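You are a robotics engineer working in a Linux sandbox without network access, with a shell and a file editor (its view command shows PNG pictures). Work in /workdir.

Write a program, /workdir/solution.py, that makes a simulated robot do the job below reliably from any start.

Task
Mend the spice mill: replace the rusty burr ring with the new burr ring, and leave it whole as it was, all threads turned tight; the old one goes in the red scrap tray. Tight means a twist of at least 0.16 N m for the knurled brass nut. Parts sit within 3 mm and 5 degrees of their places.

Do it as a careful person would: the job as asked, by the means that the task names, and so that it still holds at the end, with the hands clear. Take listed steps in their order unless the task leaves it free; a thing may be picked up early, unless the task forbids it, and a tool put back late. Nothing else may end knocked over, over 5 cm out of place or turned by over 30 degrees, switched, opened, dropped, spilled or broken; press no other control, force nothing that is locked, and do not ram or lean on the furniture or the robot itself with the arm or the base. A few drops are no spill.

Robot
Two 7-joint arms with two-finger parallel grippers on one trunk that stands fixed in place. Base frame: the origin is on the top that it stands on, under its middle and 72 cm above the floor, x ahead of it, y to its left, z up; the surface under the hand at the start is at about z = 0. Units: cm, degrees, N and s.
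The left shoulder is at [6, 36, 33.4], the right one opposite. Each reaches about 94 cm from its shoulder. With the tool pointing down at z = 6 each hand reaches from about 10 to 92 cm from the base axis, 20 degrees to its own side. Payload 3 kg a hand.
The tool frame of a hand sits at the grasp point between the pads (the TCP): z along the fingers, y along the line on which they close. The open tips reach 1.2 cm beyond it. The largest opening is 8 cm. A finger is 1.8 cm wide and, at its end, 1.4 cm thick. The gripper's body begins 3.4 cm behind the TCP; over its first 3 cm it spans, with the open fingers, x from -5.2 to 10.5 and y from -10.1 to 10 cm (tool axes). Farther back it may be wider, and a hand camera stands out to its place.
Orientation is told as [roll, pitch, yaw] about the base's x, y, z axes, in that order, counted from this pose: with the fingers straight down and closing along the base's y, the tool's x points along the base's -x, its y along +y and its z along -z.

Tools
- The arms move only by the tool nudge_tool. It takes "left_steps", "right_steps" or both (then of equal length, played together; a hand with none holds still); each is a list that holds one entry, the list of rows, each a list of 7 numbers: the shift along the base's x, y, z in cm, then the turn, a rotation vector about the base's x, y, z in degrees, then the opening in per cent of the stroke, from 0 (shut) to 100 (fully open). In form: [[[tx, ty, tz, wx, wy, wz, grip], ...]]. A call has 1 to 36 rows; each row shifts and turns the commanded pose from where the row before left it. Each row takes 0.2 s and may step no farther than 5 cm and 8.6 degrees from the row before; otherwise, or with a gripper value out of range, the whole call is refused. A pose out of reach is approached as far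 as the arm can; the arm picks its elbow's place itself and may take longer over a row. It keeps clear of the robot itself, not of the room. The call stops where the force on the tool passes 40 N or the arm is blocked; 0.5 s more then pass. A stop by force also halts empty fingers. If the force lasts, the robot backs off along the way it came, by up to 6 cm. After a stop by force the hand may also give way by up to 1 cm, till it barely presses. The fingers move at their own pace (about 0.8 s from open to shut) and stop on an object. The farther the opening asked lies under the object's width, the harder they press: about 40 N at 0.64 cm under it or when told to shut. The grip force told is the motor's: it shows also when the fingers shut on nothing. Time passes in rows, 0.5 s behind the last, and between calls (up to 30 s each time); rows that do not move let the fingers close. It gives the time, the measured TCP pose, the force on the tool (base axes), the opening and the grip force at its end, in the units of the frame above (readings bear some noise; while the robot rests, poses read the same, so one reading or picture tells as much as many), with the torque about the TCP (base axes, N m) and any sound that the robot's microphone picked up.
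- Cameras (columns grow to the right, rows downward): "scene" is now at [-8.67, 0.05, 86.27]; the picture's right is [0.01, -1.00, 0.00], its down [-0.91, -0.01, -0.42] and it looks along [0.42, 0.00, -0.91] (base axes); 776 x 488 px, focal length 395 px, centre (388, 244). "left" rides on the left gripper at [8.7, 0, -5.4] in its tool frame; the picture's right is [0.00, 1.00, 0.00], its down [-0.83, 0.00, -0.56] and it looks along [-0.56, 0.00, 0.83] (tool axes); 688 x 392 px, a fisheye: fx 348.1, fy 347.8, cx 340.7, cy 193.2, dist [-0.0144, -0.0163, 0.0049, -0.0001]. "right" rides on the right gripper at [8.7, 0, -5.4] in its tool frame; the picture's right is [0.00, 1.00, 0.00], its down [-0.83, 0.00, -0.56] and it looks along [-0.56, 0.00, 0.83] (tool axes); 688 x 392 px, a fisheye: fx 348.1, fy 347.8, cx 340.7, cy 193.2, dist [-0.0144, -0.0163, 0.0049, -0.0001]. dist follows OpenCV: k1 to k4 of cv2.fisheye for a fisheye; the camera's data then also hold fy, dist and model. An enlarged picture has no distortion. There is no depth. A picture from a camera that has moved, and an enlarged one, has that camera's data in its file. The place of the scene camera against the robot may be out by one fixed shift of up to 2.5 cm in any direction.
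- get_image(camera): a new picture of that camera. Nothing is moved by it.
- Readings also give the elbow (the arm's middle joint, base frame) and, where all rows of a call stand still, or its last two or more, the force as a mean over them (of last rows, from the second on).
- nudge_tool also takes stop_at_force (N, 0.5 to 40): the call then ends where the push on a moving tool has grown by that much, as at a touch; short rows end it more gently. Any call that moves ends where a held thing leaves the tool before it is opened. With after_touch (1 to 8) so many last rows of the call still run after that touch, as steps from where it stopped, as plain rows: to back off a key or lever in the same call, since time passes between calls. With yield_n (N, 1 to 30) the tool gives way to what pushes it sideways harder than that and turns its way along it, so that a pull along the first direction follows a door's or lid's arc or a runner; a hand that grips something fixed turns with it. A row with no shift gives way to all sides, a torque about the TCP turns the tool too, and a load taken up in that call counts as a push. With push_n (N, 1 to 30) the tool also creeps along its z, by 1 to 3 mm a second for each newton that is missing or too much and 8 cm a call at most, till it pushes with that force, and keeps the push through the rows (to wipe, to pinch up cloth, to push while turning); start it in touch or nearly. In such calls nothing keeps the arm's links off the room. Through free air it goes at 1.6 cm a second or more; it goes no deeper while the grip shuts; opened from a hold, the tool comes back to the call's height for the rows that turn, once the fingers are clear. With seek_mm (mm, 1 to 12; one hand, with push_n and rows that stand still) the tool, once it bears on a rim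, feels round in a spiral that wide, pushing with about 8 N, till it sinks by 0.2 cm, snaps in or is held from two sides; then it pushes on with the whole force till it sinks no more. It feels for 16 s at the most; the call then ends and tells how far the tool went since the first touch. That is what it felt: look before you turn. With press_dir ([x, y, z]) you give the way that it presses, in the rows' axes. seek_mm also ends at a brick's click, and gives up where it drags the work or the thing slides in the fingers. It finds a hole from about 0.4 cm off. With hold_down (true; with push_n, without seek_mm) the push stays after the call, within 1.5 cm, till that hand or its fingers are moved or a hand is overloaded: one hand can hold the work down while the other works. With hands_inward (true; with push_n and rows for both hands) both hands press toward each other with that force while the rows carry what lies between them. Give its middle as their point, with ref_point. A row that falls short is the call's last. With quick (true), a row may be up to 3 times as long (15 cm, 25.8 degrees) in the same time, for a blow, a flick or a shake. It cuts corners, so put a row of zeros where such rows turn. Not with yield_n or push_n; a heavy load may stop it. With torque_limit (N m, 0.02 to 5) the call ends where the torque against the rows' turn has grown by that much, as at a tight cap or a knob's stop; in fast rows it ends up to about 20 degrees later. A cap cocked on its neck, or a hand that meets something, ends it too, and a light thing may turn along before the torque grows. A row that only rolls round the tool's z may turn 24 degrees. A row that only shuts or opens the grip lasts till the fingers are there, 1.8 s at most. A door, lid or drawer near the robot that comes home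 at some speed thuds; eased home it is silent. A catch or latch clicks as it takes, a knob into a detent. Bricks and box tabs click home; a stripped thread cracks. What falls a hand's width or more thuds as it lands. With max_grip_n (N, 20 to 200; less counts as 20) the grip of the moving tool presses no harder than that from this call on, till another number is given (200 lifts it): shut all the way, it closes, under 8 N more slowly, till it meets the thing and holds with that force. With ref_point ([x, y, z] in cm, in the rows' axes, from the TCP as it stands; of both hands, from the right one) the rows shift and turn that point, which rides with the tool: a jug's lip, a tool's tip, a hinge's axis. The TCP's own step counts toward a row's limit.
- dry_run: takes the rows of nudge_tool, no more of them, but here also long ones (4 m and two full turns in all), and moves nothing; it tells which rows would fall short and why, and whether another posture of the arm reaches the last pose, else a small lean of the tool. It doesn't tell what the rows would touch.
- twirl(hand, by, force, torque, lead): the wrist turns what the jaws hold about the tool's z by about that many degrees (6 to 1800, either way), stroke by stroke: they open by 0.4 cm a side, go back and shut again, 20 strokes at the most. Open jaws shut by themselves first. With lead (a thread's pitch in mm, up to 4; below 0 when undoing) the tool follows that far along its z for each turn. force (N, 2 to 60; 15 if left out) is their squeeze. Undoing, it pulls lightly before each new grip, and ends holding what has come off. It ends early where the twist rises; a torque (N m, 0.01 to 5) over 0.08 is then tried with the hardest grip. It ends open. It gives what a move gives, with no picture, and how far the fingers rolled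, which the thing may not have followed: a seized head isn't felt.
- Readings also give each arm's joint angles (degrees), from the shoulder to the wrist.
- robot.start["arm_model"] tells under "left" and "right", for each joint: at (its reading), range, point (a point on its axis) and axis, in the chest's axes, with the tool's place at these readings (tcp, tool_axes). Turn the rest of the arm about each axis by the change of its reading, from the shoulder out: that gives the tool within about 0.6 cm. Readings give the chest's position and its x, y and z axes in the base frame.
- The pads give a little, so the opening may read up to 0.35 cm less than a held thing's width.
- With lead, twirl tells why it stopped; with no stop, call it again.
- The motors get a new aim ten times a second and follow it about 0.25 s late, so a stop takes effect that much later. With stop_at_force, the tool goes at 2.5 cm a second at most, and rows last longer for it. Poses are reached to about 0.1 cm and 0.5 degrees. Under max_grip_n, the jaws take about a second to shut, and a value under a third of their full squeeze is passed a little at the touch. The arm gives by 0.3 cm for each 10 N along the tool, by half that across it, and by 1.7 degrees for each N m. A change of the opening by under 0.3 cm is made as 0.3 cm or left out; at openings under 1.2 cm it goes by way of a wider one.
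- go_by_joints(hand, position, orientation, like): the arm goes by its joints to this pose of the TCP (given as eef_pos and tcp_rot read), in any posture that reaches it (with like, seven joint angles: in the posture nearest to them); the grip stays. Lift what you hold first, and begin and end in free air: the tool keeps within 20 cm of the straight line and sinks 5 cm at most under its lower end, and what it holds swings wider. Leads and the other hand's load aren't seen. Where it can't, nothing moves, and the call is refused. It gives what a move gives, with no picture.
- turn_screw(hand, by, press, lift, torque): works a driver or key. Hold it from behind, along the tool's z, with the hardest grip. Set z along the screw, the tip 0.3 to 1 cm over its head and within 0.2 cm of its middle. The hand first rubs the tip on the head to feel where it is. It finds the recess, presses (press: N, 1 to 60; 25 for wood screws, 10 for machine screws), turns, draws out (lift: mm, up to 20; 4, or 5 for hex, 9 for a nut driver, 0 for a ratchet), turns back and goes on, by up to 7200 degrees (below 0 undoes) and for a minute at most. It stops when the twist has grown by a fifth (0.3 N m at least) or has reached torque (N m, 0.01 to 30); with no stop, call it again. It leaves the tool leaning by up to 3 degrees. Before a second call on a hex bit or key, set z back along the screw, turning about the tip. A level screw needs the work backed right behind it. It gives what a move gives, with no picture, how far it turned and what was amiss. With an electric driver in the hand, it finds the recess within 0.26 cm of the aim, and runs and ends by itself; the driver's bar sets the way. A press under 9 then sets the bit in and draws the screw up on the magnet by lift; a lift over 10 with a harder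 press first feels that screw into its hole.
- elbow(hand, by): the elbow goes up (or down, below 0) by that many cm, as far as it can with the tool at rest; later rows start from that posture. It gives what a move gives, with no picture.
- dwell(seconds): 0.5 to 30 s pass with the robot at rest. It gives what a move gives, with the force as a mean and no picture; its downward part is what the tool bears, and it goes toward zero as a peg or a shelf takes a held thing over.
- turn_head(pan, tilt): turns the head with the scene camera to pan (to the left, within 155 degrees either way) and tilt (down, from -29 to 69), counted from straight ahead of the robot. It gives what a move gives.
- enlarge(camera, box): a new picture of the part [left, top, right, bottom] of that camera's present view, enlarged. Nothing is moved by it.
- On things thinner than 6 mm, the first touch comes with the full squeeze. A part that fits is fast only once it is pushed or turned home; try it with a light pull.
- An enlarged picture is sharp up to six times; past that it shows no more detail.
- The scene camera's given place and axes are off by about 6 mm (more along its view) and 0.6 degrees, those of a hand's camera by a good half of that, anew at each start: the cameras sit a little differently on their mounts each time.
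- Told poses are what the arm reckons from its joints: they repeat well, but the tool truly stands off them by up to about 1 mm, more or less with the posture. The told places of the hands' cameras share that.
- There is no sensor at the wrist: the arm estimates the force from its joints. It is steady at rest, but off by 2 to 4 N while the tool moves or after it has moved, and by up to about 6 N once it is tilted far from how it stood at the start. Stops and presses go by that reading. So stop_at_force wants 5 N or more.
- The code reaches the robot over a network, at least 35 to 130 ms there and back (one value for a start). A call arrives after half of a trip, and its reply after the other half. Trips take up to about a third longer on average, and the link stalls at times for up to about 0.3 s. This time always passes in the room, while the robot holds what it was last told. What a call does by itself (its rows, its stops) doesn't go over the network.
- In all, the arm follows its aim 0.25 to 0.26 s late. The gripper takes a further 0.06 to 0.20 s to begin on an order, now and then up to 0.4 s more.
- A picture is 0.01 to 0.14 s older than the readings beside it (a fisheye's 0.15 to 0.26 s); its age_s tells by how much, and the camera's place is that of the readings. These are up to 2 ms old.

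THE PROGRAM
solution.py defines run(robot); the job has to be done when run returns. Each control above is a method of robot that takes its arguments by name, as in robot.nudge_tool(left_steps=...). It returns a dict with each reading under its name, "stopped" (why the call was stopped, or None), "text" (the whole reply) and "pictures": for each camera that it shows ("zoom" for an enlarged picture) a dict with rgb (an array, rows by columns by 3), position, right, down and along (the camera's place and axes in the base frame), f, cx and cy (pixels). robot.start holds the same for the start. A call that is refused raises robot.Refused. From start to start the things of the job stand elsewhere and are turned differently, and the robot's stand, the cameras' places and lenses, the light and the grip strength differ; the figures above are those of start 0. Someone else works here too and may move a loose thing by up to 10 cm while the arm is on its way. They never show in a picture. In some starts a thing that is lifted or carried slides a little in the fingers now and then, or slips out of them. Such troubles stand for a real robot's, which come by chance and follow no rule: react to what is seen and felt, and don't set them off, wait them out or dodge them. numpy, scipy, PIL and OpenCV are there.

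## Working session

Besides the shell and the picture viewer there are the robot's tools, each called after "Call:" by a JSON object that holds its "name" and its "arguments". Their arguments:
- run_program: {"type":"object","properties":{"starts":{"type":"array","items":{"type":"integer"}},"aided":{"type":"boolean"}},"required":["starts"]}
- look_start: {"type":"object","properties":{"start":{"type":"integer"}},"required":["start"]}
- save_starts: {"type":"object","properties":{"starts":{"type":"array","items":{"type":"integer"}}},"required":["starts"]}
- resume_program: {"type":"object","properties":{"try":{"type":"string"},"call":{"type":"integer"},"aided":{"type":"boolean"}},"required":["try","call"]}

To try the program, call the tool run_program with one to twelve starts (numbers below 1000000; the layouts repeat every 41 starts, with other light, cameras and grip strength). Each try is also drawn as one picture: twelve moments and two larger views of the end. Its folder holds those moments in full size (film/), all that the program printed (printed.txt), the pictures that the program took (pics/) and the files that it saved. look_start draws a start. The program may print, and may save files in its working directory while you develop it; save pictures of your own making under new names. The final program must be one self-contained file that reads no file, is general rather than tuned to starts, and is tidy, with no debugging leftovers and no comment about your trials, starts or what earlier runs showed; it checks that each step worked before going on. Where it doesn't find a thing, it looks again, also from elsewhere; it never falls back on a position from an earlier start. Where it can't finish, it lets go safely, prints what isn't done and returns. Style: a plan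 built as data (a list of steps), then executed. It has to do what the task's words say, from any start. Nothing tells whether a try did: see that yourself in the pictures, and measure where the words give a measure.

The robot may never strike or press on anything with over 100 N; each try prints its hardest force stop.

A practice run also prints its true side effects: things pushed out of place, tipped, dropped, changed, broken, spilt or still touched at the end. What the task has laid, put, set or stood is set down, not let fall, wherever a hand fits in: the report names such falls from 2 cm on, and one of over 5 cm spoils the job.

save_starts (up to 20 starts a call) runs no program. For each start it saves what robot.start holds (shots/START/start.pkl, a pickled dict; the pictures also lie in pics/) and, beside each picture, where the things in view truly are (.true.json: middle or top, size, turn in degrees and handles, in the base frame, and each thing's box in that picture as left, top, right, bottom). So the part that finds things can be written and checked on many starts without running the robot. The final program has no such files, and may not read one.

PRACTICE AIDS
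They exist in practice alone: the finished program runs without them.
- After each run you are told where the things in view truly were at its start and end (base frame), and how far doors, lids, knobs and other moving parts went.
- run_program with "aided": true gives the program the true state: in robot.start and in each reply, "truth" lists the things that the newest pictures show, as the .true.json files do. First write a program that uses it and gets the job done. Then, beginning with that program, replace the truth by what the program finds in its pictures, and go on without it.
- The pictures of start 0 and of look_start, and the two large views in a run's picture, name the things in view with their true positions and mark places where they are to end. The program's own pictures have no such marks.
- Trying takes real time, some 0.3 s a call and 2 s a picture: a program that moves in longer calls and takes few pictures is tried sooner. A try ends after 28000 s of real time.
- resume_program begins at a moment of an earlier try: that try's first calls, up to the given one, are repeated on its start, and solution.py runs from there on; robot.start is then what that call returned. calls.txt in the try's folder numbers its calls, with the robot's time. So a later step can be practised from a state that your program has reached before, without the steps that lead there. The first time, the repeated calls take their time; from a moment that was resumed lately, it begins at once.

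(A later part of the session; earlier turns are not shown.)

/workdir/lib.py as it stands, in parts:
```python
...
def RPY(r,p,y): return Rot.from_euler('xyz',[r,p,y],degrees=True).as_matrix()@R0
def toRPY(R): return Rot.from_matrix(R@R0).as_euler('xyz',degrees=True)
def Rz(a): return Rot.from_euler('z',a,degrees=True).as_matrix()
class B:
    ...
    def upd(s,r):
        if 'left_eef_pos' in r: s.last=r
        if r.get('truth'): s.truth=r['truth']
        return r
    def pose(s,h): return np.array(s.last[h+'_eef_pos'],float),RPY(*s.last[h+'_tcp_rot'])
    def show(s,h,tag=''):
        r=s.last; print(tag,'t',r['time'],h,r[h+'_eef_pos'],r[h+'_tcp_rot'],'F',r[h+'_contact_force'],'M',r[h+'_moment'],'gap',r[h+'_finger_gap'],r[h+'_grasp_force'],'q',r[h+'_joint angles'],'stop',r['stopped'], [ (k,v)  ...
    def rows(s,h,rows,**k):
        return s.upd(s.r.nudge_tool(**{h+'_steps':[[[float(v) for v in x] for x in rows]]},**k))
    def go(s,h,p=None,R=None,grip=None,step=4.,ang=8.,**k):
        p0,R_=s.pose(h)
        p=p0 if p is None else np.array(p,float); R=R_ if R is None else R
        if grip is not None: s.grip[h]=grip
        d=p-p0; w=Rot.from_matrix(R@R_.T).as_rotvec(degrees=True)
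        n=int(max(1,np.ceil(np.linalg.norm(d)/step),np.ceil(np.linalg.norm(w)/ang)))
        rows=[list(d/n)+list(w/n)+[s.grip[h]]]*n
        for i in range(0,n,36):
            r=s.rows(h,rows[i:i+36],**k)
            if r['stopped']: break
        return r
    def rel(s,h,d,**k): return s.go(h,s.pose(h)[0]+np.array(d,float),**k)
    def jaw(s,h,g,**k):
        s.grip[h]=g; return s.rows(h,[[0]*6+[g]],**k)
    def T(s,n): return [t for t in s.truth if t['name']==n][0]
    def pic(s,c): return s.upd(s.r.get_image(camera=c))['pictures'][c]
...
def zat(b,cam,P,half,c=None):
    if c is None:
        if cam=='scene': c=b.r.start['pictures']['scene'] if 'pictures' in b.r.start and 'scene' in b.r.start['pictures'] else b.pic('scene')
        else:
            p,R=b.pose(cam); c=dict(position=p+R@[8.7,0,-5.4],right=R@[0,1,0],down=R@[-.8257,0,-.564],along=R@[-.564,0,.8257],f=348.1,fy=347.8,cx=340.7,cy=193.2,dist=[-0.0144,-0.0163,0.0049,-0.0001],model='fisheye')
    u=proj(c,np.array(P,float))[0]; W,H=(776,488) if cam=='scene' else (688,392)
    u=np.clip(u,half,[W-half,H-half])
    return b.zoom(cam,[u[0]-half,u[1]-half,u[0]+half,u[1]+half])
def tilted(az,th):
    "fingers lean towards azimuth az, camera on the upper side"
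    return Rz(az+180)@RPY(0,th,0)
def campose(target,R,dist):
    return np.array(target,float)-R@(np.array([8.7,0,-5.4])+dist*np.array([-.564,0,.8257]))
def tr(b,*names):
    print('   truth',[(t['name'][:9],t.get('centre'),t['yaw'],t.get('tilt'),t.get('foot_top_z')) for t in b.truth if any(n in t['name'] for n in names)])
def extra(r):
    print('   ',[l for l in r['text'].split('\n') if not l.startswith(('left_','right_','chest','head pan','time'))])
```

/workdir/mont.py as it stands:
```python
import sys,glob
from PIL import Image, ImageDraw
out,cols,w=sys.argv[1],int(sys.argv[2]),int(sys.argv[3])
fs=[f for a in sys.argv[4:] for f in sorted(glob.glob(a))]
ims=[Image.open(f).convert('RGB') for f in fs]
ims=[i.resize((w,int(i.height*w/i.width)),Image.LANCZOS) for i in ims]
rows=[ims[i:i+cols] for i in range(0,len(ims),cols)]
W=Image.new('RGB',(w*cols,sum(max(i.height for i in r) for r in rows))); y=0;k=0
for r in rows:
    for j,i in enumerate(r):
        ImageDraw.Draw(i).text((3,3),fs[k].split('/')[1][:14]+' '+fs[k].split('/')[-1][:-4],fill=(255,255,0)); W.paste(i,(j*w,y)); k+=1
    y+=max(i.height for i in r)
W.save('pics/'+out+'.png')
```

Call:
{"name": "resume_program", "arguments": {"try": "runs/006_start0", "call": 15, "aided": true}}

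```text
start 0: the program ran to its end; ended at 35 s after 19 calls; force stops 0; side effects: none; picture: runs/007_start0/film.png
truly, at the start (base frame, cm): green spice mill middle [24.0, 16.0, 8.6], turned -154.0 degrees; new burr ring middle [28.0, -19.2, 1.1], turned -64.0 degrees; brass hopper middle [24.0, 16.0, 11.7], turned -154.0 degrees; steel crank middle [20.7, 14.4, 16.7], turned -154.0 degrees; knurled brass nut middle [24.0, 16.0, 17.1], turned -154.0 degrees; rusty burr ring middle [24.0, 16.0, 10.1], turned -154.0 degrees; scrap top [38.1, -31.4, 0.4], turned -90.0 degrees; leaflet middle [61.2, 9.8, 13.3], turned -105.0 degrees
truly, at the end (base frame, cm): green spice mill middle [24.0, 16.0, 8.6], turned -154.0 degrees; new burr ring middle [28.0, -19.2, 1.1], turned -64.0 degrees; brass hopper middle [24.0, 16.0, 11.7], turned -154.0 degrees; steel crank middle [20.7, 14.4, 16.7], turned -154.0 degrees; knurled brass nut middle [24.0, 16.0, 17.1], turned -154.0 degrees; rusty burr ring middle [24.0, 16.0, 10.1], turned -154.0 degrees; scrap top [38.1, -31.4, 0.4], turned -90.0 degrees; leaflet middle [61.2, 9.8, 13.3], turned -105.0 degrees
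 ["right joints allow a turn about the tool's z of: [320.0, 0.0]"]
 t 29.7 right [23.38, 15.75, 20.74] [0.5, -0.6, -32.9] F [0.5, -0.3, 0.6] M [0.03, 0.13, 0.02] gap 0.0 30.7 q [-0.7, 98.4, 104.0, 120.3, -91.1, 106.5, -208.8] stop None []
    ["right joints allow a turn about the tool's z of: [320.0, 0.0]"]
 t 30.5 right [23.24, 15.75, 20.75] [0.5, -0.5, -32.9] F [-0.1, -0.5, 0.3] M [0.11, 0.07, 0.03] gap 0.0 30.9 q [-0.6, 98.4, 104.0, 120.4, -91.0, 106.5, -208.6] stop None []
    ["right joints allow a turn about the tool's z of: [320.0, 0.0]"]
 t 31.3 right [23.12, 15.75, 20.79] [0.5, -0.6, -32.9] F [0.8, 0.5, -0.3] M [0.02, 0.15, 0.04] gap 0.0 31.2 q [-0.6, 98.3, 104.0, 120.5, -90.9, 106.5, -208.5] stop None []
    ['right hand out of reach, approached as far as the arm can: row 1 (row 1: joint 2, 7 at its end (1 is at the shoulder); short by 0.1 cm and 5.0 degrees)', "right joints allow a turn about the tool's z of: [320.0, 0.0]"]
 t 32.1 right [23.0, 15.74, 20.79] [0.5, -0.5, -32.4] F [1.1, 0.1, 0.1] M [0.06, 0.15, 0.04] gap 0.0 30.7 q [-0.5, 98.3, 104.0, 120.5, -90.9, 106.4, -208.9] stop None []
    ['right hand out of reach, approached as far as the arm can: row 1 (row 1: joint 2, 7 at its end (1 is at the shoulder); short by 0.1 cm and 5.0 degrees)', "right joints allow a turn about the tool's z of: [320.0, 0.0]"]
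 t 32.9 right [22.81, 15.64, 20.78] [0.5, -0.5, -32.4] F [0.2, -0.3, -0.3] M [0.08, 0.1, 0.01] gap 0.0 31.1 q [-0.6, 98.2, 103.9, 120.9, -90.8, 106.4, -208.6] stop None []
    ['right hand out of reach, approached as far as the arm can: row 1 (row 1: joint 2, 7 at its end (1 is at the shoulder); short by 0.1 cm and 5.0 degrees)', "right joints allow a turn about the tool's z of: [320.0, 0.0]"]
 t 33.7 right [22.67, 15.64, 20.78] [0.7, -0.9, -32.0] F [1.1, 0.1, -0.5] M [0.04, 0.16, -0.06] gap 0.0 31.3 q [-0.5, 98.0, 103.8, 121.0, -90.9, 106.4, -208.7] stop None []
    ['right hand out of reach, approached as far as the arm can: row 1 (row 1: joint 2, 7 at its end (1 is at the shoulder); short by 0.1 cm and 5.0 degrees)', "right joints allow a turn about the tool's z of: [320.0, 0.0]"]
 t 34.5 right [22.56, 15.63, 20.85] [0.7, -0.8, -32.1] F [1.0, 0.0, -0.4] M [0.02, 0.13, -0.02] gap 0.0 31.0 q [-0.2, 98.8, 104.3, 121.1, -91.3, 107.1, -208.5] stop None []
   truth [('green spi', [24.0, 16.0, 8.6], -154.0, 0, [0.0, 17.3]), ('steel cra', [20.7, 14.4, 16.7], -154.0, 0, [14.8, 18.6]), ('knurled b', [24.0, 16.0, 17.1], -154.0, 0, [16.2, 18.1])]
```

```bash
cd /workdir; head -8 runs/007_start0/printed.txt; cat runs/007_start0/calls.txt | tr '\n' ';'; python3 mont.py a 3 500 'runs/007_start0/pics/*_zoom.png' 'runs/007_start0/film/11*'
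```

```text
 t 19.9 right [24.03, 15.98, 20.96] [-0.1, 0.3, -110.1] F [-0.9, -0.8, 0.2] M [0.0, 0.08, -0.06] gap 8.0 0.1 q [6.0, 23.4, 67.0, 124.8, -28.8, 49.1, -159.0] stop None []
 t 23.1 right [24.09, 15.96, 20.98] [0.2, -0.2, -33.9] F [0.6, -0.3, -1.3] M [0.03, 0.12, 0.03] gap 8.0 0.0 q [-1.3, 95.7, 103.0, 119.2, -88.9, 104.2, -208.7] stop None []
 t 25.3 right [23.78, 15.86, 20.76] [0.2, -0.1, -33.9] F [1.3, 0.4, -0.7] M [-0.12, 0.25, 0.14] gap 4.0 0.1 q [-0.7, 98.8, 104.2, 119.7, -91.0, 106.6, -208.4] stop None []
    ["right joints allow a turn about the tool's z of: [320.0, 0.0]"]
 t 26.5 right [23.79, 15.86, 20.75] [0.2, -0.1, -33.4] F [0.7, -0.8, -0.8] M [0.03, 0.2, 0.15] gap 0.0 30.7 q [-0.8, 98.7, 104.2, 119.7, -91.0, 106.6, -208.9] stop None []
    ["right joints allow a turn about the tool's z of: [320.0, 0.0]"]
 t 27.3 right [23.65, 15.87, 20.74] [0.2, -0.1, -33.4] F [0.7, -0.3, -1.2] M [-0.01, 0.2, 0.12] gap 0.0 31.1 q [-0.7, 98.7, 104.1, 119.8, -91.0, 106.5, -208.8] stop None []
    ["right joints allow a turn about the tool's z of: [320.0, 0.0]"]
1 2.0 s nudge_tool;2 4.3 s nudge_tool;3 8.0 s nudge_tool;4 10.0 s nudge_tool;5 11.0 s nudge_tool;6 11.1 s get_image;7 11.2 s enlarge;8 11.3 s enlarge;9 12.3 s nudge_tool;10 12.4 s enlarge;11 12.5 s get_image;12 12.6 s enlarge;13 12.7 s enlarge;14 14.5 s nudge_tool;15 14.7 s enlarge;16 19.9 s nudge_tool;17 20.0 s enlarge;18 23.1 s nudge_tool;19 23.2 s enlarge;20 24.5 s nudge_tool;21 25.3 s nudge_tool;22 26.5 s nudge_tool;23 26.5 s enlarge;24 27.3 s nudge_tool;25 28.1 s nudge_tool;26 28.9 s nudge_tool;27 29.7 s nudge_tool;28 30.5 s nudge_tool;29 31.3 s nudge_tool;30 32.1 s nudge_tool;31 32.9 s nudge_tool;32 33.7 s nudge_tool;33 34.5 s nudge_tool;34 34.6 s enlarge;
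```

View /workdir/pics/a.png

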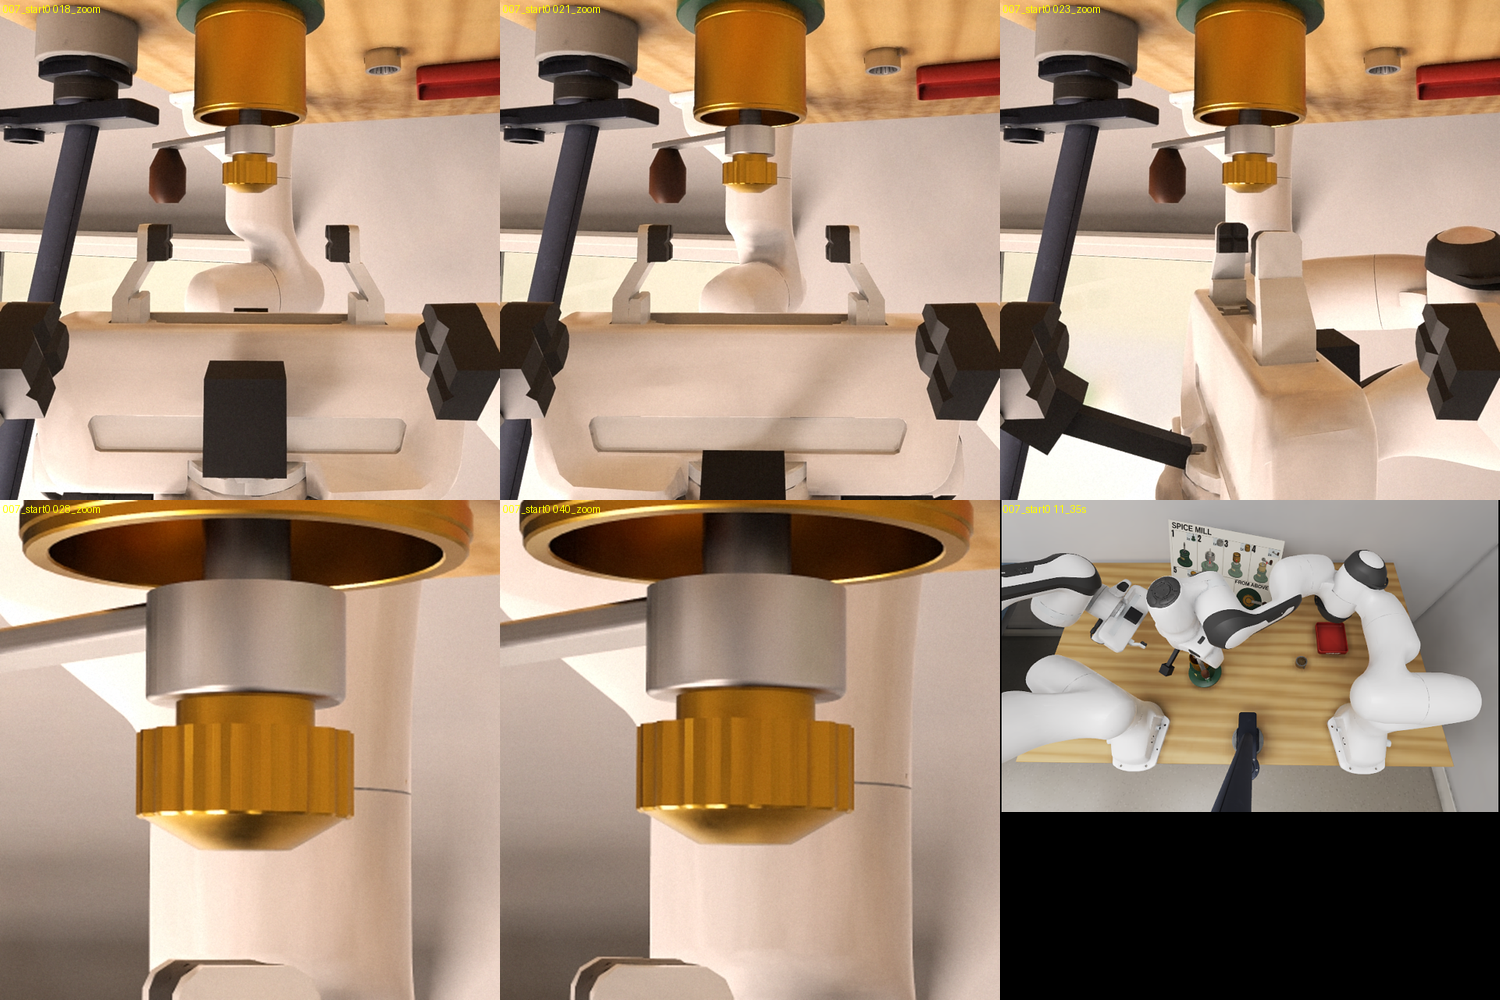

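```bash
cd /workdir; cat > body.py <<'E'
def run(robot):
    b=B(robot); M=np.array([24.,16,0])
    b.go('right',[24,16,21],RPY(0,0,10)); b.show('right')
    b.go('right',[24,16,17.6],RPY(0,0,10),grip=50); b.go('right',[24,16,17.6],RPY(0,0,10)); b.show('right')
    extra(b.jaw('right',0,max_grip_n=60)); b.show('right')
    zat(b,'left',[24,16,17],45)
    for i in range(5):
        b.rows('right',[[0,0,0,0,0,1,0]]*1); b.show('right')
    for i in range(3):
        b.rows('right',[[0,0,0,0,0,5,0]]*6); b.show('right')
    zat(b,'left',[24,16,17],45); tr(b,'nut','crank','mill')
    for i in range(2):
        r=b.upd(robot.twirl(hand='right',by=-720,force=20,lead=-1.0)); extra(r); b.show('right')
        zat(b,'left',[24,16,17],45); tr(b,'nut','crank','mill')
E
cat lib.py body.py > solution.py
cat > tri.py <<'E'
from lib import *
import json
def cam(f): return {k:np.array(v) if isinstance(v,list) else v for k,v in json.load(open(f)).items()}
def ray(c,u,v): 
    d=c['right']*(u-c['cx'])/c['f']+c['down']*(v-c['cy'])/c['f']+c['along']; return c['position'],d/np.linalg.norm(d)
if __name__=='__main__':
    c1=cam('runs/006_start0/pics/011_zoom.json');c2=cam('runs/006_start0/pics/017_zoom.json')
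    P1,R1=np.array([24.03,16.02,21.04]),RPY(-.1,-.1,24.9);P2,R2=np.array([24.03,15.95,20.94]),RPY(0,0,70.5)
    k=688/600
    def t(a,b):
        A=np.zeros((3,3));y=np.zeros(3)
        for c,P,R,u in((c1,P1,R1,a),(c2,P2,R2,b)):
            o,d=ray(c,u[0]*k,u[1]*k);o=R.T@(o-P);d=R.T@d;M=np.eye(3)-np.outer(d,d);A+=M;y+=M@o
        return np.linalg.solve(A,y).round(2)
    print(t((396,427),(244,456)),t((464,403),(343,456)),t((396,580),(244,572)),t((332,405),(252,433)))
    c=cam('runs/006_start0/pics/008_zoom.json'); print(c)
    # heights on the mill axis / silhouettes
    def side(c,u,v):
        o,d=ray(c,u*k,v*k); n=np.array([24,16,0])-o; n[2]=0; n/=np.linalg.norm(n); s=((np.array([24,16,0])-o)@n)/(d@n); p=o+s*d; return np.round([np.cross(n,p-[24,16,0])[2],p[2]],2)
    print([side(c,*u) for u in [(146,90),(447,105),(145,120),(183,150),(408,150),(181,325),(411,325)]])
    c=cam('runs/006_start0/pics/009_zoom.json')
    print([side(c,u[0]-600,u[1]) for u in [(617,80),(1161,95),(650,97),(1127,103),(838,100),(942,100),(769,152),(1008,156),(769,283),(1008,288),(806,300),(970,300),(757,320),(1018,324),(757,418),(1018,422),(835,463),(942,464),(769,172),(769,208)]])
E
python3 tri.py
```

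```text
[-5.16  1.76 -4.48] [-5.11 -1.38 -4.53] [-5.09  1.72 -8.05] [-2.95  1.72 -4.45]
{'position': array([32.22, 38.35, 19.01]), 'right': array([ 0.9401, -0.3408, -0.0026]), 'down': array([-0.0322, -0.0963,  0.9949]), 'along': array([-0.3393, -0.9352, -0.1015]), 'f': 1095.3, 'cx': 346.3, 'cy': 477.2, 'age_s': 0.213}
[array([-3.96,  8.09]), array([3.84, 8.45]), array([-3.97,  8.89]), array([-2.98,  9.69]), array([2.82, 9.67]), array([-2.96, 14.27]), array([ 2.86, 14.25])]
[array([-3.01, 14.1 ]), array([ 2.87, 14.25]), array([-2.65, 14.29]), array([ 2.5 , 14.34]), array([-0.62, 14.32]), array([ 0.5 , 14.31]), array([-1.36, 14.89]), array([ 1.22, 14.92]), array([-1.35, 16.31]), array([ 1.21, 16.35]), array([-0.95, 16.49]), array([ 0.81, 16.48]), array([-1.47, 16.71]), array([ 1.32, 16.74]), array([-1.46, 17.75]), array([ 1.32, 17.79]), array([-0.63, 18.23]), array([ 0.51, 18.24]), array([-1.36, 15.1 ]), array([-1.35, 15.5 ])]
```

Call:
{"name": "resume_program", "arguments": {"try": "runs/006_start0", "call": 15, "aided": true}}

```text
start 0: the program ran to its end; ended at 142 s after 18 calls; force stops 0; side effects: none; picture: runs/008_start0/film.png
truly, at the start (base frame, cm): green spice mill middle [24.0, 16.0, 8.6], turned -154.0 degrees; new burr ring middle [28.0, -19.2, 1.1], turned -64.0 degrees; brass hopper middle [24.0, 16.0, 11.7], turned -154.0 degrees; steel crank middle [20.7, 14.4, 16.7], turned -154.0 degrees; knurled brass nut middle [24.0, 16.0, 17.1], turned -154.0 degrees; rusty burr ring middle [24.0, 16.0, 10.1], turned -154.0 degrees; scrap top [38.1, -31.4, 0.4], turned -90.0 degrees; leaflet middle [61.2, 9.8, 13.3], turned -105.0 degrees
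truly, at the end (base frame, cm): green spice mill middle [24.0, 16.0, 8.6], turned -153.0 degrees; new burr ring middle [28.0, -19.2, 1.1], turned -64.0 degrees; brass hopper middle [24.0, 16.0, 11.7], turned -153.0 degrees; steel crank middle [20.6, 14.3, 16.4], turned -153.0 degrees; knurled brass nut middle [24.0, 16.0, 17.6], turned -52.0 degrees; rusty burr ring middle [24.0, 16.0, 10.1], turned -153.0 degrees; scrap top [38.1, -31.4, 0.4], turned -90.0 degrees; leaflet middle [61.2, 9.8, 13.3], turned -105.0 degrees
16.01, 17.61] [-0.2, -0.1, 9.6] F [0.5, -1.0, -0.2] M [-0.09, 0.17, -0.01] gap 2.61 39.8 q [40.0, 15.3, 31.1, 126.5, -12.3, 41.1, 69.9] stop None []
 t 20.9 right [24.02, 16.01, 17.61] [-0.1, -0.1, 10.5] F [1.3, 0.7, -0.1] M [-0.16, 0.25, -0.02] gap 2.57 40.0 q [39.8, 15.3, 31.2, 126.5, -12.3, 41.0, 69.1] stop None []
 t 21.7 right [24.02, 16.01, 17.61] [-0.1, -0.1, 11.8] F [1.3, -0.8, -0.2] M [-0.01, 0.27, 0.01] gap 2.55 40.0 q [39.6, 15.3, 31.4, 126.6, -12.4, 40.9, 67.8] stop None []
 t 22.5 right [24.03, 16.01, 17.61] [0.0, -0.2, 12.7] F [1.1, 0.6, 0.5] M [-0.19, 0.14, 0.02] gap 2.55 39.9 q [39.5, 15.3, 31.6, 126.6, -12.4, 40.9, 66.9] stop None []
 t 23.3 right [24.03, 16.01, 17.61] [0.0, -0.2, 13.7] F [0.5, 0.1, -0.1] M [-0.04, 0.13, 0.03] gap 2.55 39.9 q [39.4, 15.3, 31.7, 126.6, -12.5, 40.9, 66.0] stop None []
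 t 24.1 right [24.03, 16.01, 17.61] [0.0, -0.2, 14.6] F [1.4, 0.5, -0.3] M [-0.12, 0.22, 0.1] gap 2.55 40.1 q [39.3, 15.3, 31.8, 126.7, -12.6, 40.8, 65.1] stop None []
 t 26.0 right [24.04, 15.99, 17.62] [-0.1, -0.2, 44.7] F [0.3, 0.3, 0.2] M [-0.05, 0.26, 0.1] gap 2.55 40.0 q [35.2, 16.0, 35.9, 126.6, -14.5, 41.0, 36.4] stop None []
 t 27.9 right [24.05, 15.96, 17.62] [0.0, -0.3, 75.0] F [3.0, -0.3, -0.3] M [-0.01, 0.21, -0.01] gap 2.55 40.0 q [30.8, 16.9, 40.3, 126.6, -16.6, 41.2, 7.5] stop None []
 t 29.6 right [24.08, 15.95, 17.63] [0.0, -0.3, 104.7] F [2.6, -0.6, 2.5] M [-0.14, -0.01, -0.07] gap 2.55 40.2 q [26.2, 18.3, 45.0, 126.4, -19.2, 41.8, -20.6] stop None []
   truth [('green spi', [24.0, 16.0, 8.6], -154.0, 0, [0.0, 17.3]), ('steel cra', [20.7, 14.3, 16.6], -153.0, 1, [14.7, 18.6]), ('knurled b', [24.0, 16.0, 17.2], -54.0, 0, [16.2, 18.1])]
    ['fingers rolled: -720.0', 'strokes: 5']
 t 80.7 right [24.07, 15.97, 17.88] [0.1, 0.5, -74.8] F [0.8, -0.7, 0.1] M [-0.14, 0.11, -0.1] gap 4.07 0.1 q [2.3, 36.5, 71.4, 124.2, -45.4, 52.0, -184.1] stop None []
   truth [('green spi', [24.0, 16.0, 8.6], -154.0, 0, [0.0, 17.3]), ('steel cra', [20.6, 14.3, 16.4], -153.0, 5, [14.1, 18.8]), ('knurled b', [24.0, 16.0, 17.4], -52.0, 0, [16.4, 18.3])]
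    ['fingers rolled: -720.0', 'strokes: 5']
 t 142.2 right [24.04, 16.03, 18.08] [-0.4, 0.5, -74.5] F [1.0, -0.8, -0.7] M [-0.04, 0.04, -0.15] gap 4.07 0.1 q [2.9, 35.2, 70.7, 124.1, -43.2, 51.5, -185.8] stop None []
   truth [('green spi', [24.0, 16.0, 8.6], -153.0, 0, [0.0, 17.3]), ('steel cra', [20.6, 14.3, 16.4], -153.0, 5, [14.1, 18.8]), ('knurled b', [24.0, 16.0, 17.6], -52.0, 0, [16.6, 18.5])]
```

```bash
cd /workdir; cat > body.py <<'E'
def run(robot):
    b=B(robot); M=np.array([24.,16,0])
    for i in range(4):
        r=b.upd(robot.twirl(hand='right',by=-720,force=20,lead=-1.0)); extra(r); b.show('right')
        zat(b,'left',[24,16,17],45); tr(b,'nut','crank','mill')
        if r['right_finger_gap']<3.2: break
    b.pic('right')
E
cat lib.py body.py > solution.py
```

```text
(no output)
```

Call:
{"name": "resume_program", "arguments": {"try": "runs/008_start0", "call": 33, "aided": true}}

```text
start 0: the program ran to its end; ended at 201 s after 3 calls; force stops 0; side effects: sm nut is still touched; picture: runs/009_start0/film.png
truly, at the start (base frame, cm): green spice mill middle [24.0, 16.0, 8.6], turned -154.0 degrees; new burr ring middle [28.0, -19.2, 1.1], turned -64.0 degrees; brass hopper middle [24.0, 16.0, 11.7], turned -154.0 degrees; steel crank middle [20.7, 14.4, 16.7], turned -154.0 degrees; knurled brass nut middle [24.0, 16.0, 17.1], turned -154.0 degrees; rusty burr ring middle [24.0, 16.0, 10.1], turned -154.0 degrees; scrap top [38.1, -31.4, 0.4], turned -90.0 degrees; leaflet middle [61.2, 9.8, 13.3], turned -105.0 degrees
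truly, at the end (base frame, cm): green spice mill middle [24.0, 16.0, 8.6], turned -153.0 degrees; new burr ring middle [28.0, -19.2, 1.1], turned -64.0 degrees; brass hopper middle [24.0, 16.0, 11.7], turned -153.0 degrees; steel crank middle [20.6, 14.3, 16.4], turned -153.0 degrees; knurled brass nut middle [24.0, 16.0, 18.3], turned -52.0 degrees; rusty burr ring middle [24.0, 16.0, 10.1], turned -153.0 degrees; scrap top [38.1, -31.4, 0.4], turned -90.0 degrees; leaflet middle [61.2, 9.8, 13.3], turned -105.0 degrees
    ['fingers rolled: -720.0', 'strokes: 5', 'stopped: it has come off its thread and is still held']
 t 200.6 right [24.07, 16.0, 18.65] [-0.3, 0.0, -74.1] F [1.3, -0.1, -1.2] M [-0.01, 0.17, -0.3] gap 2.57 18.9 q [2.9, 34.1, 70.9, 123.8, -41.8, 52.2, -186.9] stop it has come off its thread and is still held []
   truth [('green spi', [24.0, 16.0, 8.6], -153.0, 0, [0.0, 17.3]), ('steel cra', [20.6, 14.3, 16.4], -153.0, 5, [14.1, 18.8]), ('knurled b', [24.1, 16.0, 18.2], -52.0, 1, [17.2, 19.2])]
```

```bash
cd /workdir; python3 mont.py a 4 400 'runs/008_start0/pics/0[2-9]*_zoom.png' 'runs/009_start0/pics/0[4-9]*.png'
```

```text
(no output)
```

View /workdir/pics/a.png

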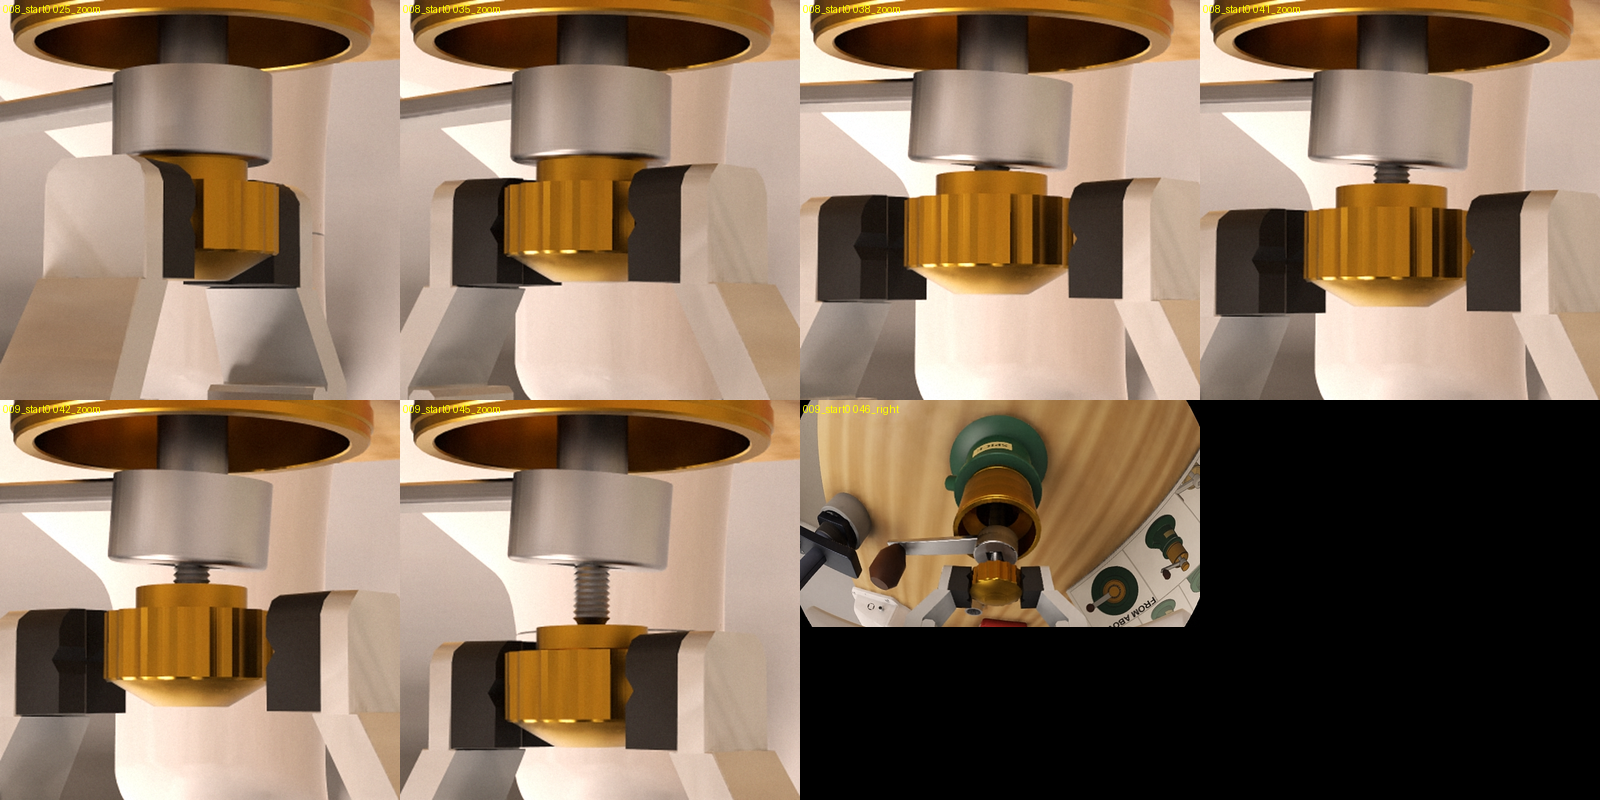

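```bash
cd /workdir; cat >> lib.py <<'E'
def fine(b,h,p,R,n=2,**k):
    for i in range(n): r=b.go(h,p,R,**k)
    return r
def over(b,h,P,half,dist=14,yaw=0,lean=0):
    R=Rz(yaw)@RPY(0,lean,0); p=campose(P,R,dist); b.go(h,p,R); return zat(b,h,P,half)
E
cat > body.py <<'E'
def run(robot):
    b=B(robot); M=np.array([24.,16,0]); b.grip['right']=0; h='right'
    b.rel(h,[0,0,3],max_grip_n=60); b.show(h)
    b.go(h,[24,10,25],RPY(0,0,0)); b.go(h,[24,0,22],RPY(0,0,30)); b.go(h,[24,0,3],RPY(0,0,30)); b.show(h); zat(b,h,b.pose(h)[0],90)
    extra(b.rel(h,[0,0,-2.5],step=.3,stop_at_force=6)); b.show(h); tr(b,'nut')
    b.jaw(h,55); b.rel(h,[0,0,6]); zat(b,h,[24,0,1],70); tr(b,'nut')
    b.go(h,[24,0,23]); b.go(h,[24,16,22],RPY(0,0,117)); b.go(h,[24,16,21],RPY(0,0,207)); b.show(h); zat(b,h,[24,16,16],90)
    fine(b,h,[24,16,15.9],RPY(0,0,207)); b.show(h); b.jaw(h,0); b.show(h); zat(b,'left',[24,16,17],70); zat(b,h,[24,16,16],90); tr(b,'crank')
    extra(b.rel(h,[0,0,3],step=.4,stop_at_force=12)); b.show(h);zat(b,'left',[24,16,17],70); zat(b,h,[24,16,17.5],110); tr(b,'crank','mill')
    b.rel(h,[0,0,3]); b.go(h,[38,-4,22]); b.go(h,[38,-4,3]); extra(b.rel(h,[0,0,-2.5],step=.3,stop_at_force=6)); b.show(h); tr(b,'crank')
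    b.jaw(h,55); b.rel(h,[0,0,7]); zat(b,h,[38,-4,1],90); tr(b,'crank')
    b.go(h,[38,-4,23],grip=100); b.go(h,[24,16,22],RPY(0,0,120)); zat(b,h,[24,16,15],110)
    fine(b,h,[24,16,14.3],RPY(0,0,120)); b.show(h); b.jaw(h,0); b.show(h); zat(b,'left',[24,16,15],100); b.pic(h)
    extra(b.rel(h,[0,0,3],step=.4,stop_at_force=15)); b.show(h);zat(b,'left',[24,16,13],100); tr(b,'hopper','mill','rusty')
    b.rel(h,[0,0,7]); b.pic(h); b.go(h,[38,8,24]); b.go(h,[38,8,7]); extra(b.rel(h,[0,0,-2.5],step=.3,stop_at_force=6)); b.show(h); tr(b,'hopper')
    b.jaw(h,100); b.rel(h,[0,0,7]); zat(b,h,[38,8,4],110); tr(b,'hopper')
    b.go(h,[38,8,25]); zat(b,'left',[24,16,11],70)
    R=tilted(75,45); b.go(h,[24,12,25],RPY(0,0,190)); b.go(h,[23,12,24],R); b.show(h); b.pic(h); zat(b,h,[24,16,11],90)
E
cat lib.py body.py > solution.py; python3 -c "
from lib import *
R=tilted(75,45); print(R.round(2), toRPY(R))"; cat runs/009_start0/calls.txt | tail -3
```

```text
[[ 0.18  0.97  0.18]
 [ 0.68 -0.26  0.68]
 [ 0.71  0.   -0.71]] [   0.   45. -105.]
34 200.6 s twirl
35 200.7 s enlarge
36 200.8 s get_image
```

```bash
cd /workdir; python3 - <<'E'
s=open('lib.py').read()
s=s.replace("""        d=p-p0; w=Rot.from_matrix(R@R_.T).as_rotvec(degrees=True)
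""","""        d=p-p0; w=Rot.from_matrix(R@R_.T).as_rotvec(degrees=True)
        sg=-1 if h=='right' else 1; sy=-36 if h=='right' else 36
        db=np.degrees(np.arctan2(p[1]-sy,p[0]-6)-np.arctan2(p0[1]-sy,p0[0]-6))
        q7=s.last[h+'_joint angles'][6]+sg*(w[2]-db)
        if (q7>119 or q7<-209) and abs(w[2])>20:
            w=w*(1-360/np.linalg.norm(w))
""")
open('lib.py','w').write(s)
s=open('body.py').read()
s=s.replace("b.go(h,[24,10,25],RPY(0,0,0)); b.go(h,[24,0,22],RPY(0,0,30)); b.go(h,[24,0,3],RPY(0,0,30));","b.go(h,[24,10,25],RPY(0,0,180)); b.go(h,[24,0,22],RPY(0,0,120)); b.go(h,[24,0,3],RPY(0,0,120));")
s=s.replace("b.go(h,[24,16,22],RPY(0,0,117)); b.go(h,[24,16,21],RPY(0,0,207));","b.go(h,[24,16,21],RPY(0,0,207));")
open('body.py','w').write(s)
E
cat lib.py body.py > solution.py
```

```text
(no output)
```

Call:
{"name": "resume_program", "arguments": {"try": "runs/009_start0", "call": 36, "aided": true}}

```text
start 0: the program ran to its end; ended at 259 s after 51 calls; force stops 0; side effects: none; picture: runs/010_start0/film.png
truly, at the start (base frame, cm): green spice mill middle [24.0, 16.0, 8.6], turned -154.0 degrees; new burr ring middle [28.0, -19.2, 1.1], turned -64.0 degrees; brass hopper middle [24.0, 16.0, 11.7], turned -154.0 degrees; steel crank middle [20.7, 14.4, 16.7], turned -154.0 degrees; knurled brass nut middle [24.0, 16.0, 17.1], turned -154.0 degrees; rusty burr ring middle [24.0, 16.0, 10.1], turned -154.0 degrees; scrap top [38.1, -31.4, 0.4], turned -90.0 degrees; leaflet middle [61.2, 9.8, 13.3], turned -105.0 degrees
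truly, at the end (base frame, cm): green spice mill middle [24.0, 16.0, 8.6], turned -153.0 degrees; new burr ring middle [28.0, -19.2, 1.1], turned -64.0 degrees; brass hopper middle [38.1, 7.9, 2.7], turned -153.0 degrees; steel crank middle [34.8, -5.6, 1.9], turned -154.0 degrees; knurled brass nut middle [24.0, 0.1, 1.0], turned 143.0 degrees; rusty burr ring middle [24.0, 16.0, 10.1], turned -153.0 degrees; scrap top [38.1, -31.4, 0.4], turned -90.0 degrees; leaflet middle [61.2, 9.8, 13.3], turned -105.0 degrees
, -115.6] stop None []
   truth [('green spi', [24.0, 16.0, 8.6], -153.0, 0, [0.0, 17.3]), ('steel cra', [20.6, 14.2, 19.3], -154.0, 5, [17.0, 21.7])]
    ["right joints allow a turn about the tool's z of: [330.0, -90.0]", "stopped in row 8 (right hand): the force on the tool changed by as much as was asked; the commanded pose now lies on the row's line, as far along as the tool got"]
 t 230.3 right [38.08, -4.0, 1.24] [-0.1, 0.0, -152.8] F [0.5, -1.6, -0.5] M [0.11, 0.2, -0.01] gap 2.52 40.1 q [-2.4, 35.6, 37.7, 138.0, -60.4, 24.1, -119.3] stop stopped in row 8 (right hand): the force on the tool changed by as much as was asked; the commanded pose now lies on the row's line, as far along as the tool got []
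   truth [('steel cra', [34.7, -5.6, 2.0], -154.0, 1, [0.0, 4.1])]
   truth [('steel cra', [34.8, -5.6, 1.9], -154.0, 0, [0.0, 3.8])]
 t 238.7 right [24.02, 16.0, 14.24] [0.0, 0.4, 119.7] F [0.5, 0.9, -0.7] M [-0.1, 0.13, 0.04] gap 8.0 0.0 q [-57.5, -27.4, 128.5, 125.5, 32.4, 41.6, -70.8] stop None []
 t 240.5 right [24.02, 16.0, 14.25] [0.1, 0.3, 119.7] F [0.6, 0.5, -0.5] M [-0.05, 0.14, 0.04] gap 5.76 40.0 q [-57.6, -27.3, 128.5, 125.5, 32.4, 41.7, -70.8] stop None []
    ["right joints allow a turn about the tool's z of: [140.0, -150.0]"]
 t 242.9 right [23.94, 16.09, 17.36] [0.0, 0.3, 119.7] F [0.0, -0.9, -2.7] M [0.02, 0.16, -0.14] gap 5.76 39.9 q [-54.0, -23.8, 124.2, 125.3, 28.1, 44.6, -68.0] stop None []
   truth [('green spi', [24.0, 16.0, 8.6], -153.0, 0, [0.0, 17.3]), ('brass hop', [24.0, 16.1, 14.8], -153.0, 0, [12.1, 17.4]), ('rusty bur', [24.0, 16.0, 10.1], -153.0, 0, [9.0, 11.3])]
    ["right joints allow a turn about the tool's z of: [160.0, -130.0]", "stopped in row 9 (right hand): the force on the tool changed by as much as was asked; the commanded pose now lies on the row's line, as far along as the tool got"]
 t 249.5 right [38.12, 8.04, 5.25] [0.0, 0.1, 119.8] F [-0.1, -0.6, -0.3] M [0.03, 0.11, -0.03] gap 5.76 40.0 q [-82.5, -37.8, 139.4, 124.2, 45.4, 34.1, -96.5] stop stopped in row 9 (right hand): the force on the tool changed by as much as was asked; the commanded pose now lies on the row's line, as far along as the tool got []
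   truth [('brass hop', [38.1, 8.0, 2.7], -153.0, 0, [0.0, 5.3])]
   truth [('brass hop', [38.1, 7.9, 2.7], -153.0, 0, [0.0, 5.3])]
 t 258.5 right [23.1, 11.98, 24.19] [-4.3, 38.5, -116.9] F [1.0, -1.1, 0.9] M [-0.2, 0.04, 0.34] gap 7.96 0.1 q [-68.0, -1.5, 125.9, 137.6, -111.3, -9.1, -71.8] stop None []
```

```bash
cd /workdir; cat runs/010_start0/printed.txt | cut -c1-250; ls runs/010_start0/pics/*.png | xargs -n1 basename | tr '\n' ' '
```

```text
 t 201.6 right [24.06, 15.98, 21.68] [-0.3, 0.0, -74.1] F [0.6, 0.3, -1.2] M [-0.07, 0.07, -0.15] gap 2.55 39.4 q [-0.8, 32.0, 75.8, 123.2, -38.4, 55.1, -188.8] stop None []
 t 208.8 right [24.0, 0.01, 2.98] [-0.4, 0.3, 120.0] F [0.6, -0.2, -0.9] M [-0.14, 0.18, -0.05] gap 2.54 39.1 q [-74.3, -24.5, 148.6, 149.2, 52.3, 15.3, -94.5] stop None []
    ["right joints allow a turn about the tool's z of: [190.0, -120.0]", "stopped in row 7 (right hand): the force on the tool changed by as much as was asked; the commanded pose now lies on the row's line, as far along as the tool got"]
 t 210.9 right [24.01, -0.05, 1.53] [-0.3, 0.3, 119.9] F [-0.4, -0.7, 2.7] M [-0.27, 0.19, -0.18] gap 2.54 38.5 q [-68.8, -29.8, 144.8, 146.7, 63.8, 18.1, -102.8] stop stopped in row 7 (right hand): the force on the tool changed by as much as was ask
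   truth [('knurled b', [23.9, 0.1, 1.0], 142.0, 1, [0.0, 1.9])]
   truth [('knurled b', [24.0, 0.1, 1.0], 143.0, 0, [0.0, 1.9])]
 t 217.5 right [23.99, 16.0, 20.95] [0.4, -0.2, -153.1] F [0.0, -0.5, -0.8] M [-0.09, -0.11, -0.18] gap 4.45 0.1 q [8.1, 22.3, 64.9, 124.3, -27.0, 49.6, -117.2] stop None []
 t 219.4 right [24.03, 15.92, 15.86] [-0.1, 0.0, -152.8] F [0.4, 0.8, -0.8] M [-0.08, 0.08, 0.0] gap 4.45 0.0 q [13.8, 27.7, 57.7, 125.5, -34.3, 44.1, -113.0] stop None []
 t 221.1 right [24.03, 15.93, 15.87] [-0.1, 0.1, -152.8] F [0.5, 2.0, -0.1] M [-0.15, 0.06, -0.01] gap 2.52 39.5 q [13.8, 27.7, 57.7, 125.5, -34.3, 44.0, -113.0] stop None []
   truth [('steel cra', [20.6, 14.3, 16.4], -154.0, 5, [14.1, 18.8])]
    ["right joints allow a turn about the tool's z of: [250.0, -110.0]"]
 t 223.5 right [24.04, 15.92, 18.78] [-0.1, 0.1, -152.8] F [1.2, 0.6, -2.0] M [-0.16, 0.15, -0.11] gap 2.52 39.7 q [10.2, 24.4, 62.0, 125.4, -30.1, 46.6, -115.6] stop None []
   truth [('green spi', [24.0, 16.0, 8.6], -153.0, 0, [0.0, 17.3]), ('steel cra', [20.6, 14.2, 19.3], -154.0, 5, [17.0, 21.7])]
    ["right joints allow a turn about the tool's z of: [330.0, -90.0]", "stopped in row 8 (right hand): the force on the tool changed by as much as was asked; the commanded pose now lies on the row's line, as far along as the tool got"]
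 t 230.3 right [38.08, -4.0, 1.24] [-0.1, 0.0, -152.8] F [0.5, -1.6, -0.5] M [0.11, 0.2, -0.01] gap 2.52 40.1 q [-2.4, 35.6, 37.7, 138.0, -60.4, 24.1, -119.3] stop stopped in row 8 (right hand): the force on the tool changed by as much as was asked; 
   truth [('steel cra', [34.7, -5.6, 2.0], -154.0, 1, [0.0, 4.1])]
   truth [('steel cra', [34.8, -5.6, 1.9], -154.0, 0, [0.0, 3.8])]
 t 238.7 right [24.02, 16.0, 14.24] [0.0, 0.4, 119.7] F [0.5, 0.9, -0.7] M [-0.1, 0.13, 0.04] gap 8.0 0.0 q [-57.5, -27.4, 128.5, 125.5, 32.4, 41.6, -70.8] stop None []
 t 240.5 right [24.02, 16.0, 14.25] [0.1, 0.3, 119.7] F [0.6, 0.5, -0.5] M [-0.05, 0.14, 0.04] gap 5.76 40.0 q [-57.6, -27.3, 128.5, 125.5, 32.4, 41.7, -70.8] stop None []
    ["right joints allow a turn about the tool's z of: [140.0, -150.0]"]
 t 242.9 right [23.94, 16.09, 17.36] [0.0, 0.3, 119.7] F [0.0, -0.9, -2.7] M [0.02, 0.16, -0.14] gap 5.76 39.9 q [-54.0, -23.8, 124.2, 125.3, 28.1, 44.6, -68.0] stop None []
   truth [('green spi', [24.0, 16.0, 8.6], -153.0, 0, [0.0, 17.3]), ('brass hop', [24.0, 16.1, 14.8], -153.0, 0, [12.1, 17.4]), ('rusty bur', [24.0, 16.0, 10.1], -153.0, 0, [9.0, 11.3])]
    ["right joints allow a turn about the tool's z of: [160.0, -130.0]", "stopped in row 9 (right hand): the force on the tool changed by as much as was asked; the commanded pose now lies on the row's line, as far along as the tool got"]
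 t 249.5 right [38.12, 8.04, 5.25] [0.0, 0.1, 119.8] F [-0.1, -0.6, -0.3] M [0.03, 0.11, -0.03] gap 5.76 40.0 q [-82.5, -37.8, 139.4, 124.2, 45.4, 34.1, -96.5] stop stopped in row 9 (right hand): the force on the tool changed by as much as was asked;
   truth [('brass hop', [38.1, 8.0, 2.7], -153.0, 0, [0.0, 5.3])]
   truth [('brass hop', [38.1, 7.9, 2.7], -153.0, 0, [0.0, 5.3])]
 t 258.5 right [23.1, 11.98, 24.19] [-4.3, 38.5, -116.9] F [1.0, -1.1, 0.9] M [-0.2, 0.04, 0.34] gap 7.96 0.1 q [-68.0, -1.5, 125.9, 137.6, -111.3, -9.1, -71.8] stop None []
047_right.png 052_zoom.png 057_zoom.png 060_zoom.png 064_zoom.png 065_zoom.png 068_zoom.png 069_zoom.png 076_zoom.png 080_zoom.png 084_zoom.png 085_right.png 087_zoom.png 089_right.png 096_zoom.png 098_zoom.png 101_right.png 102_zoom.png 
```

```bash
cd /workdir; python3 mont.py a 4 450 'runs/010_start0/pics/0[5-9]*_zoom.png' 'runs/010_start0/pics/1*.png' 'runs/010_start0/pics/089*.png'
```

```text
(no output)
```

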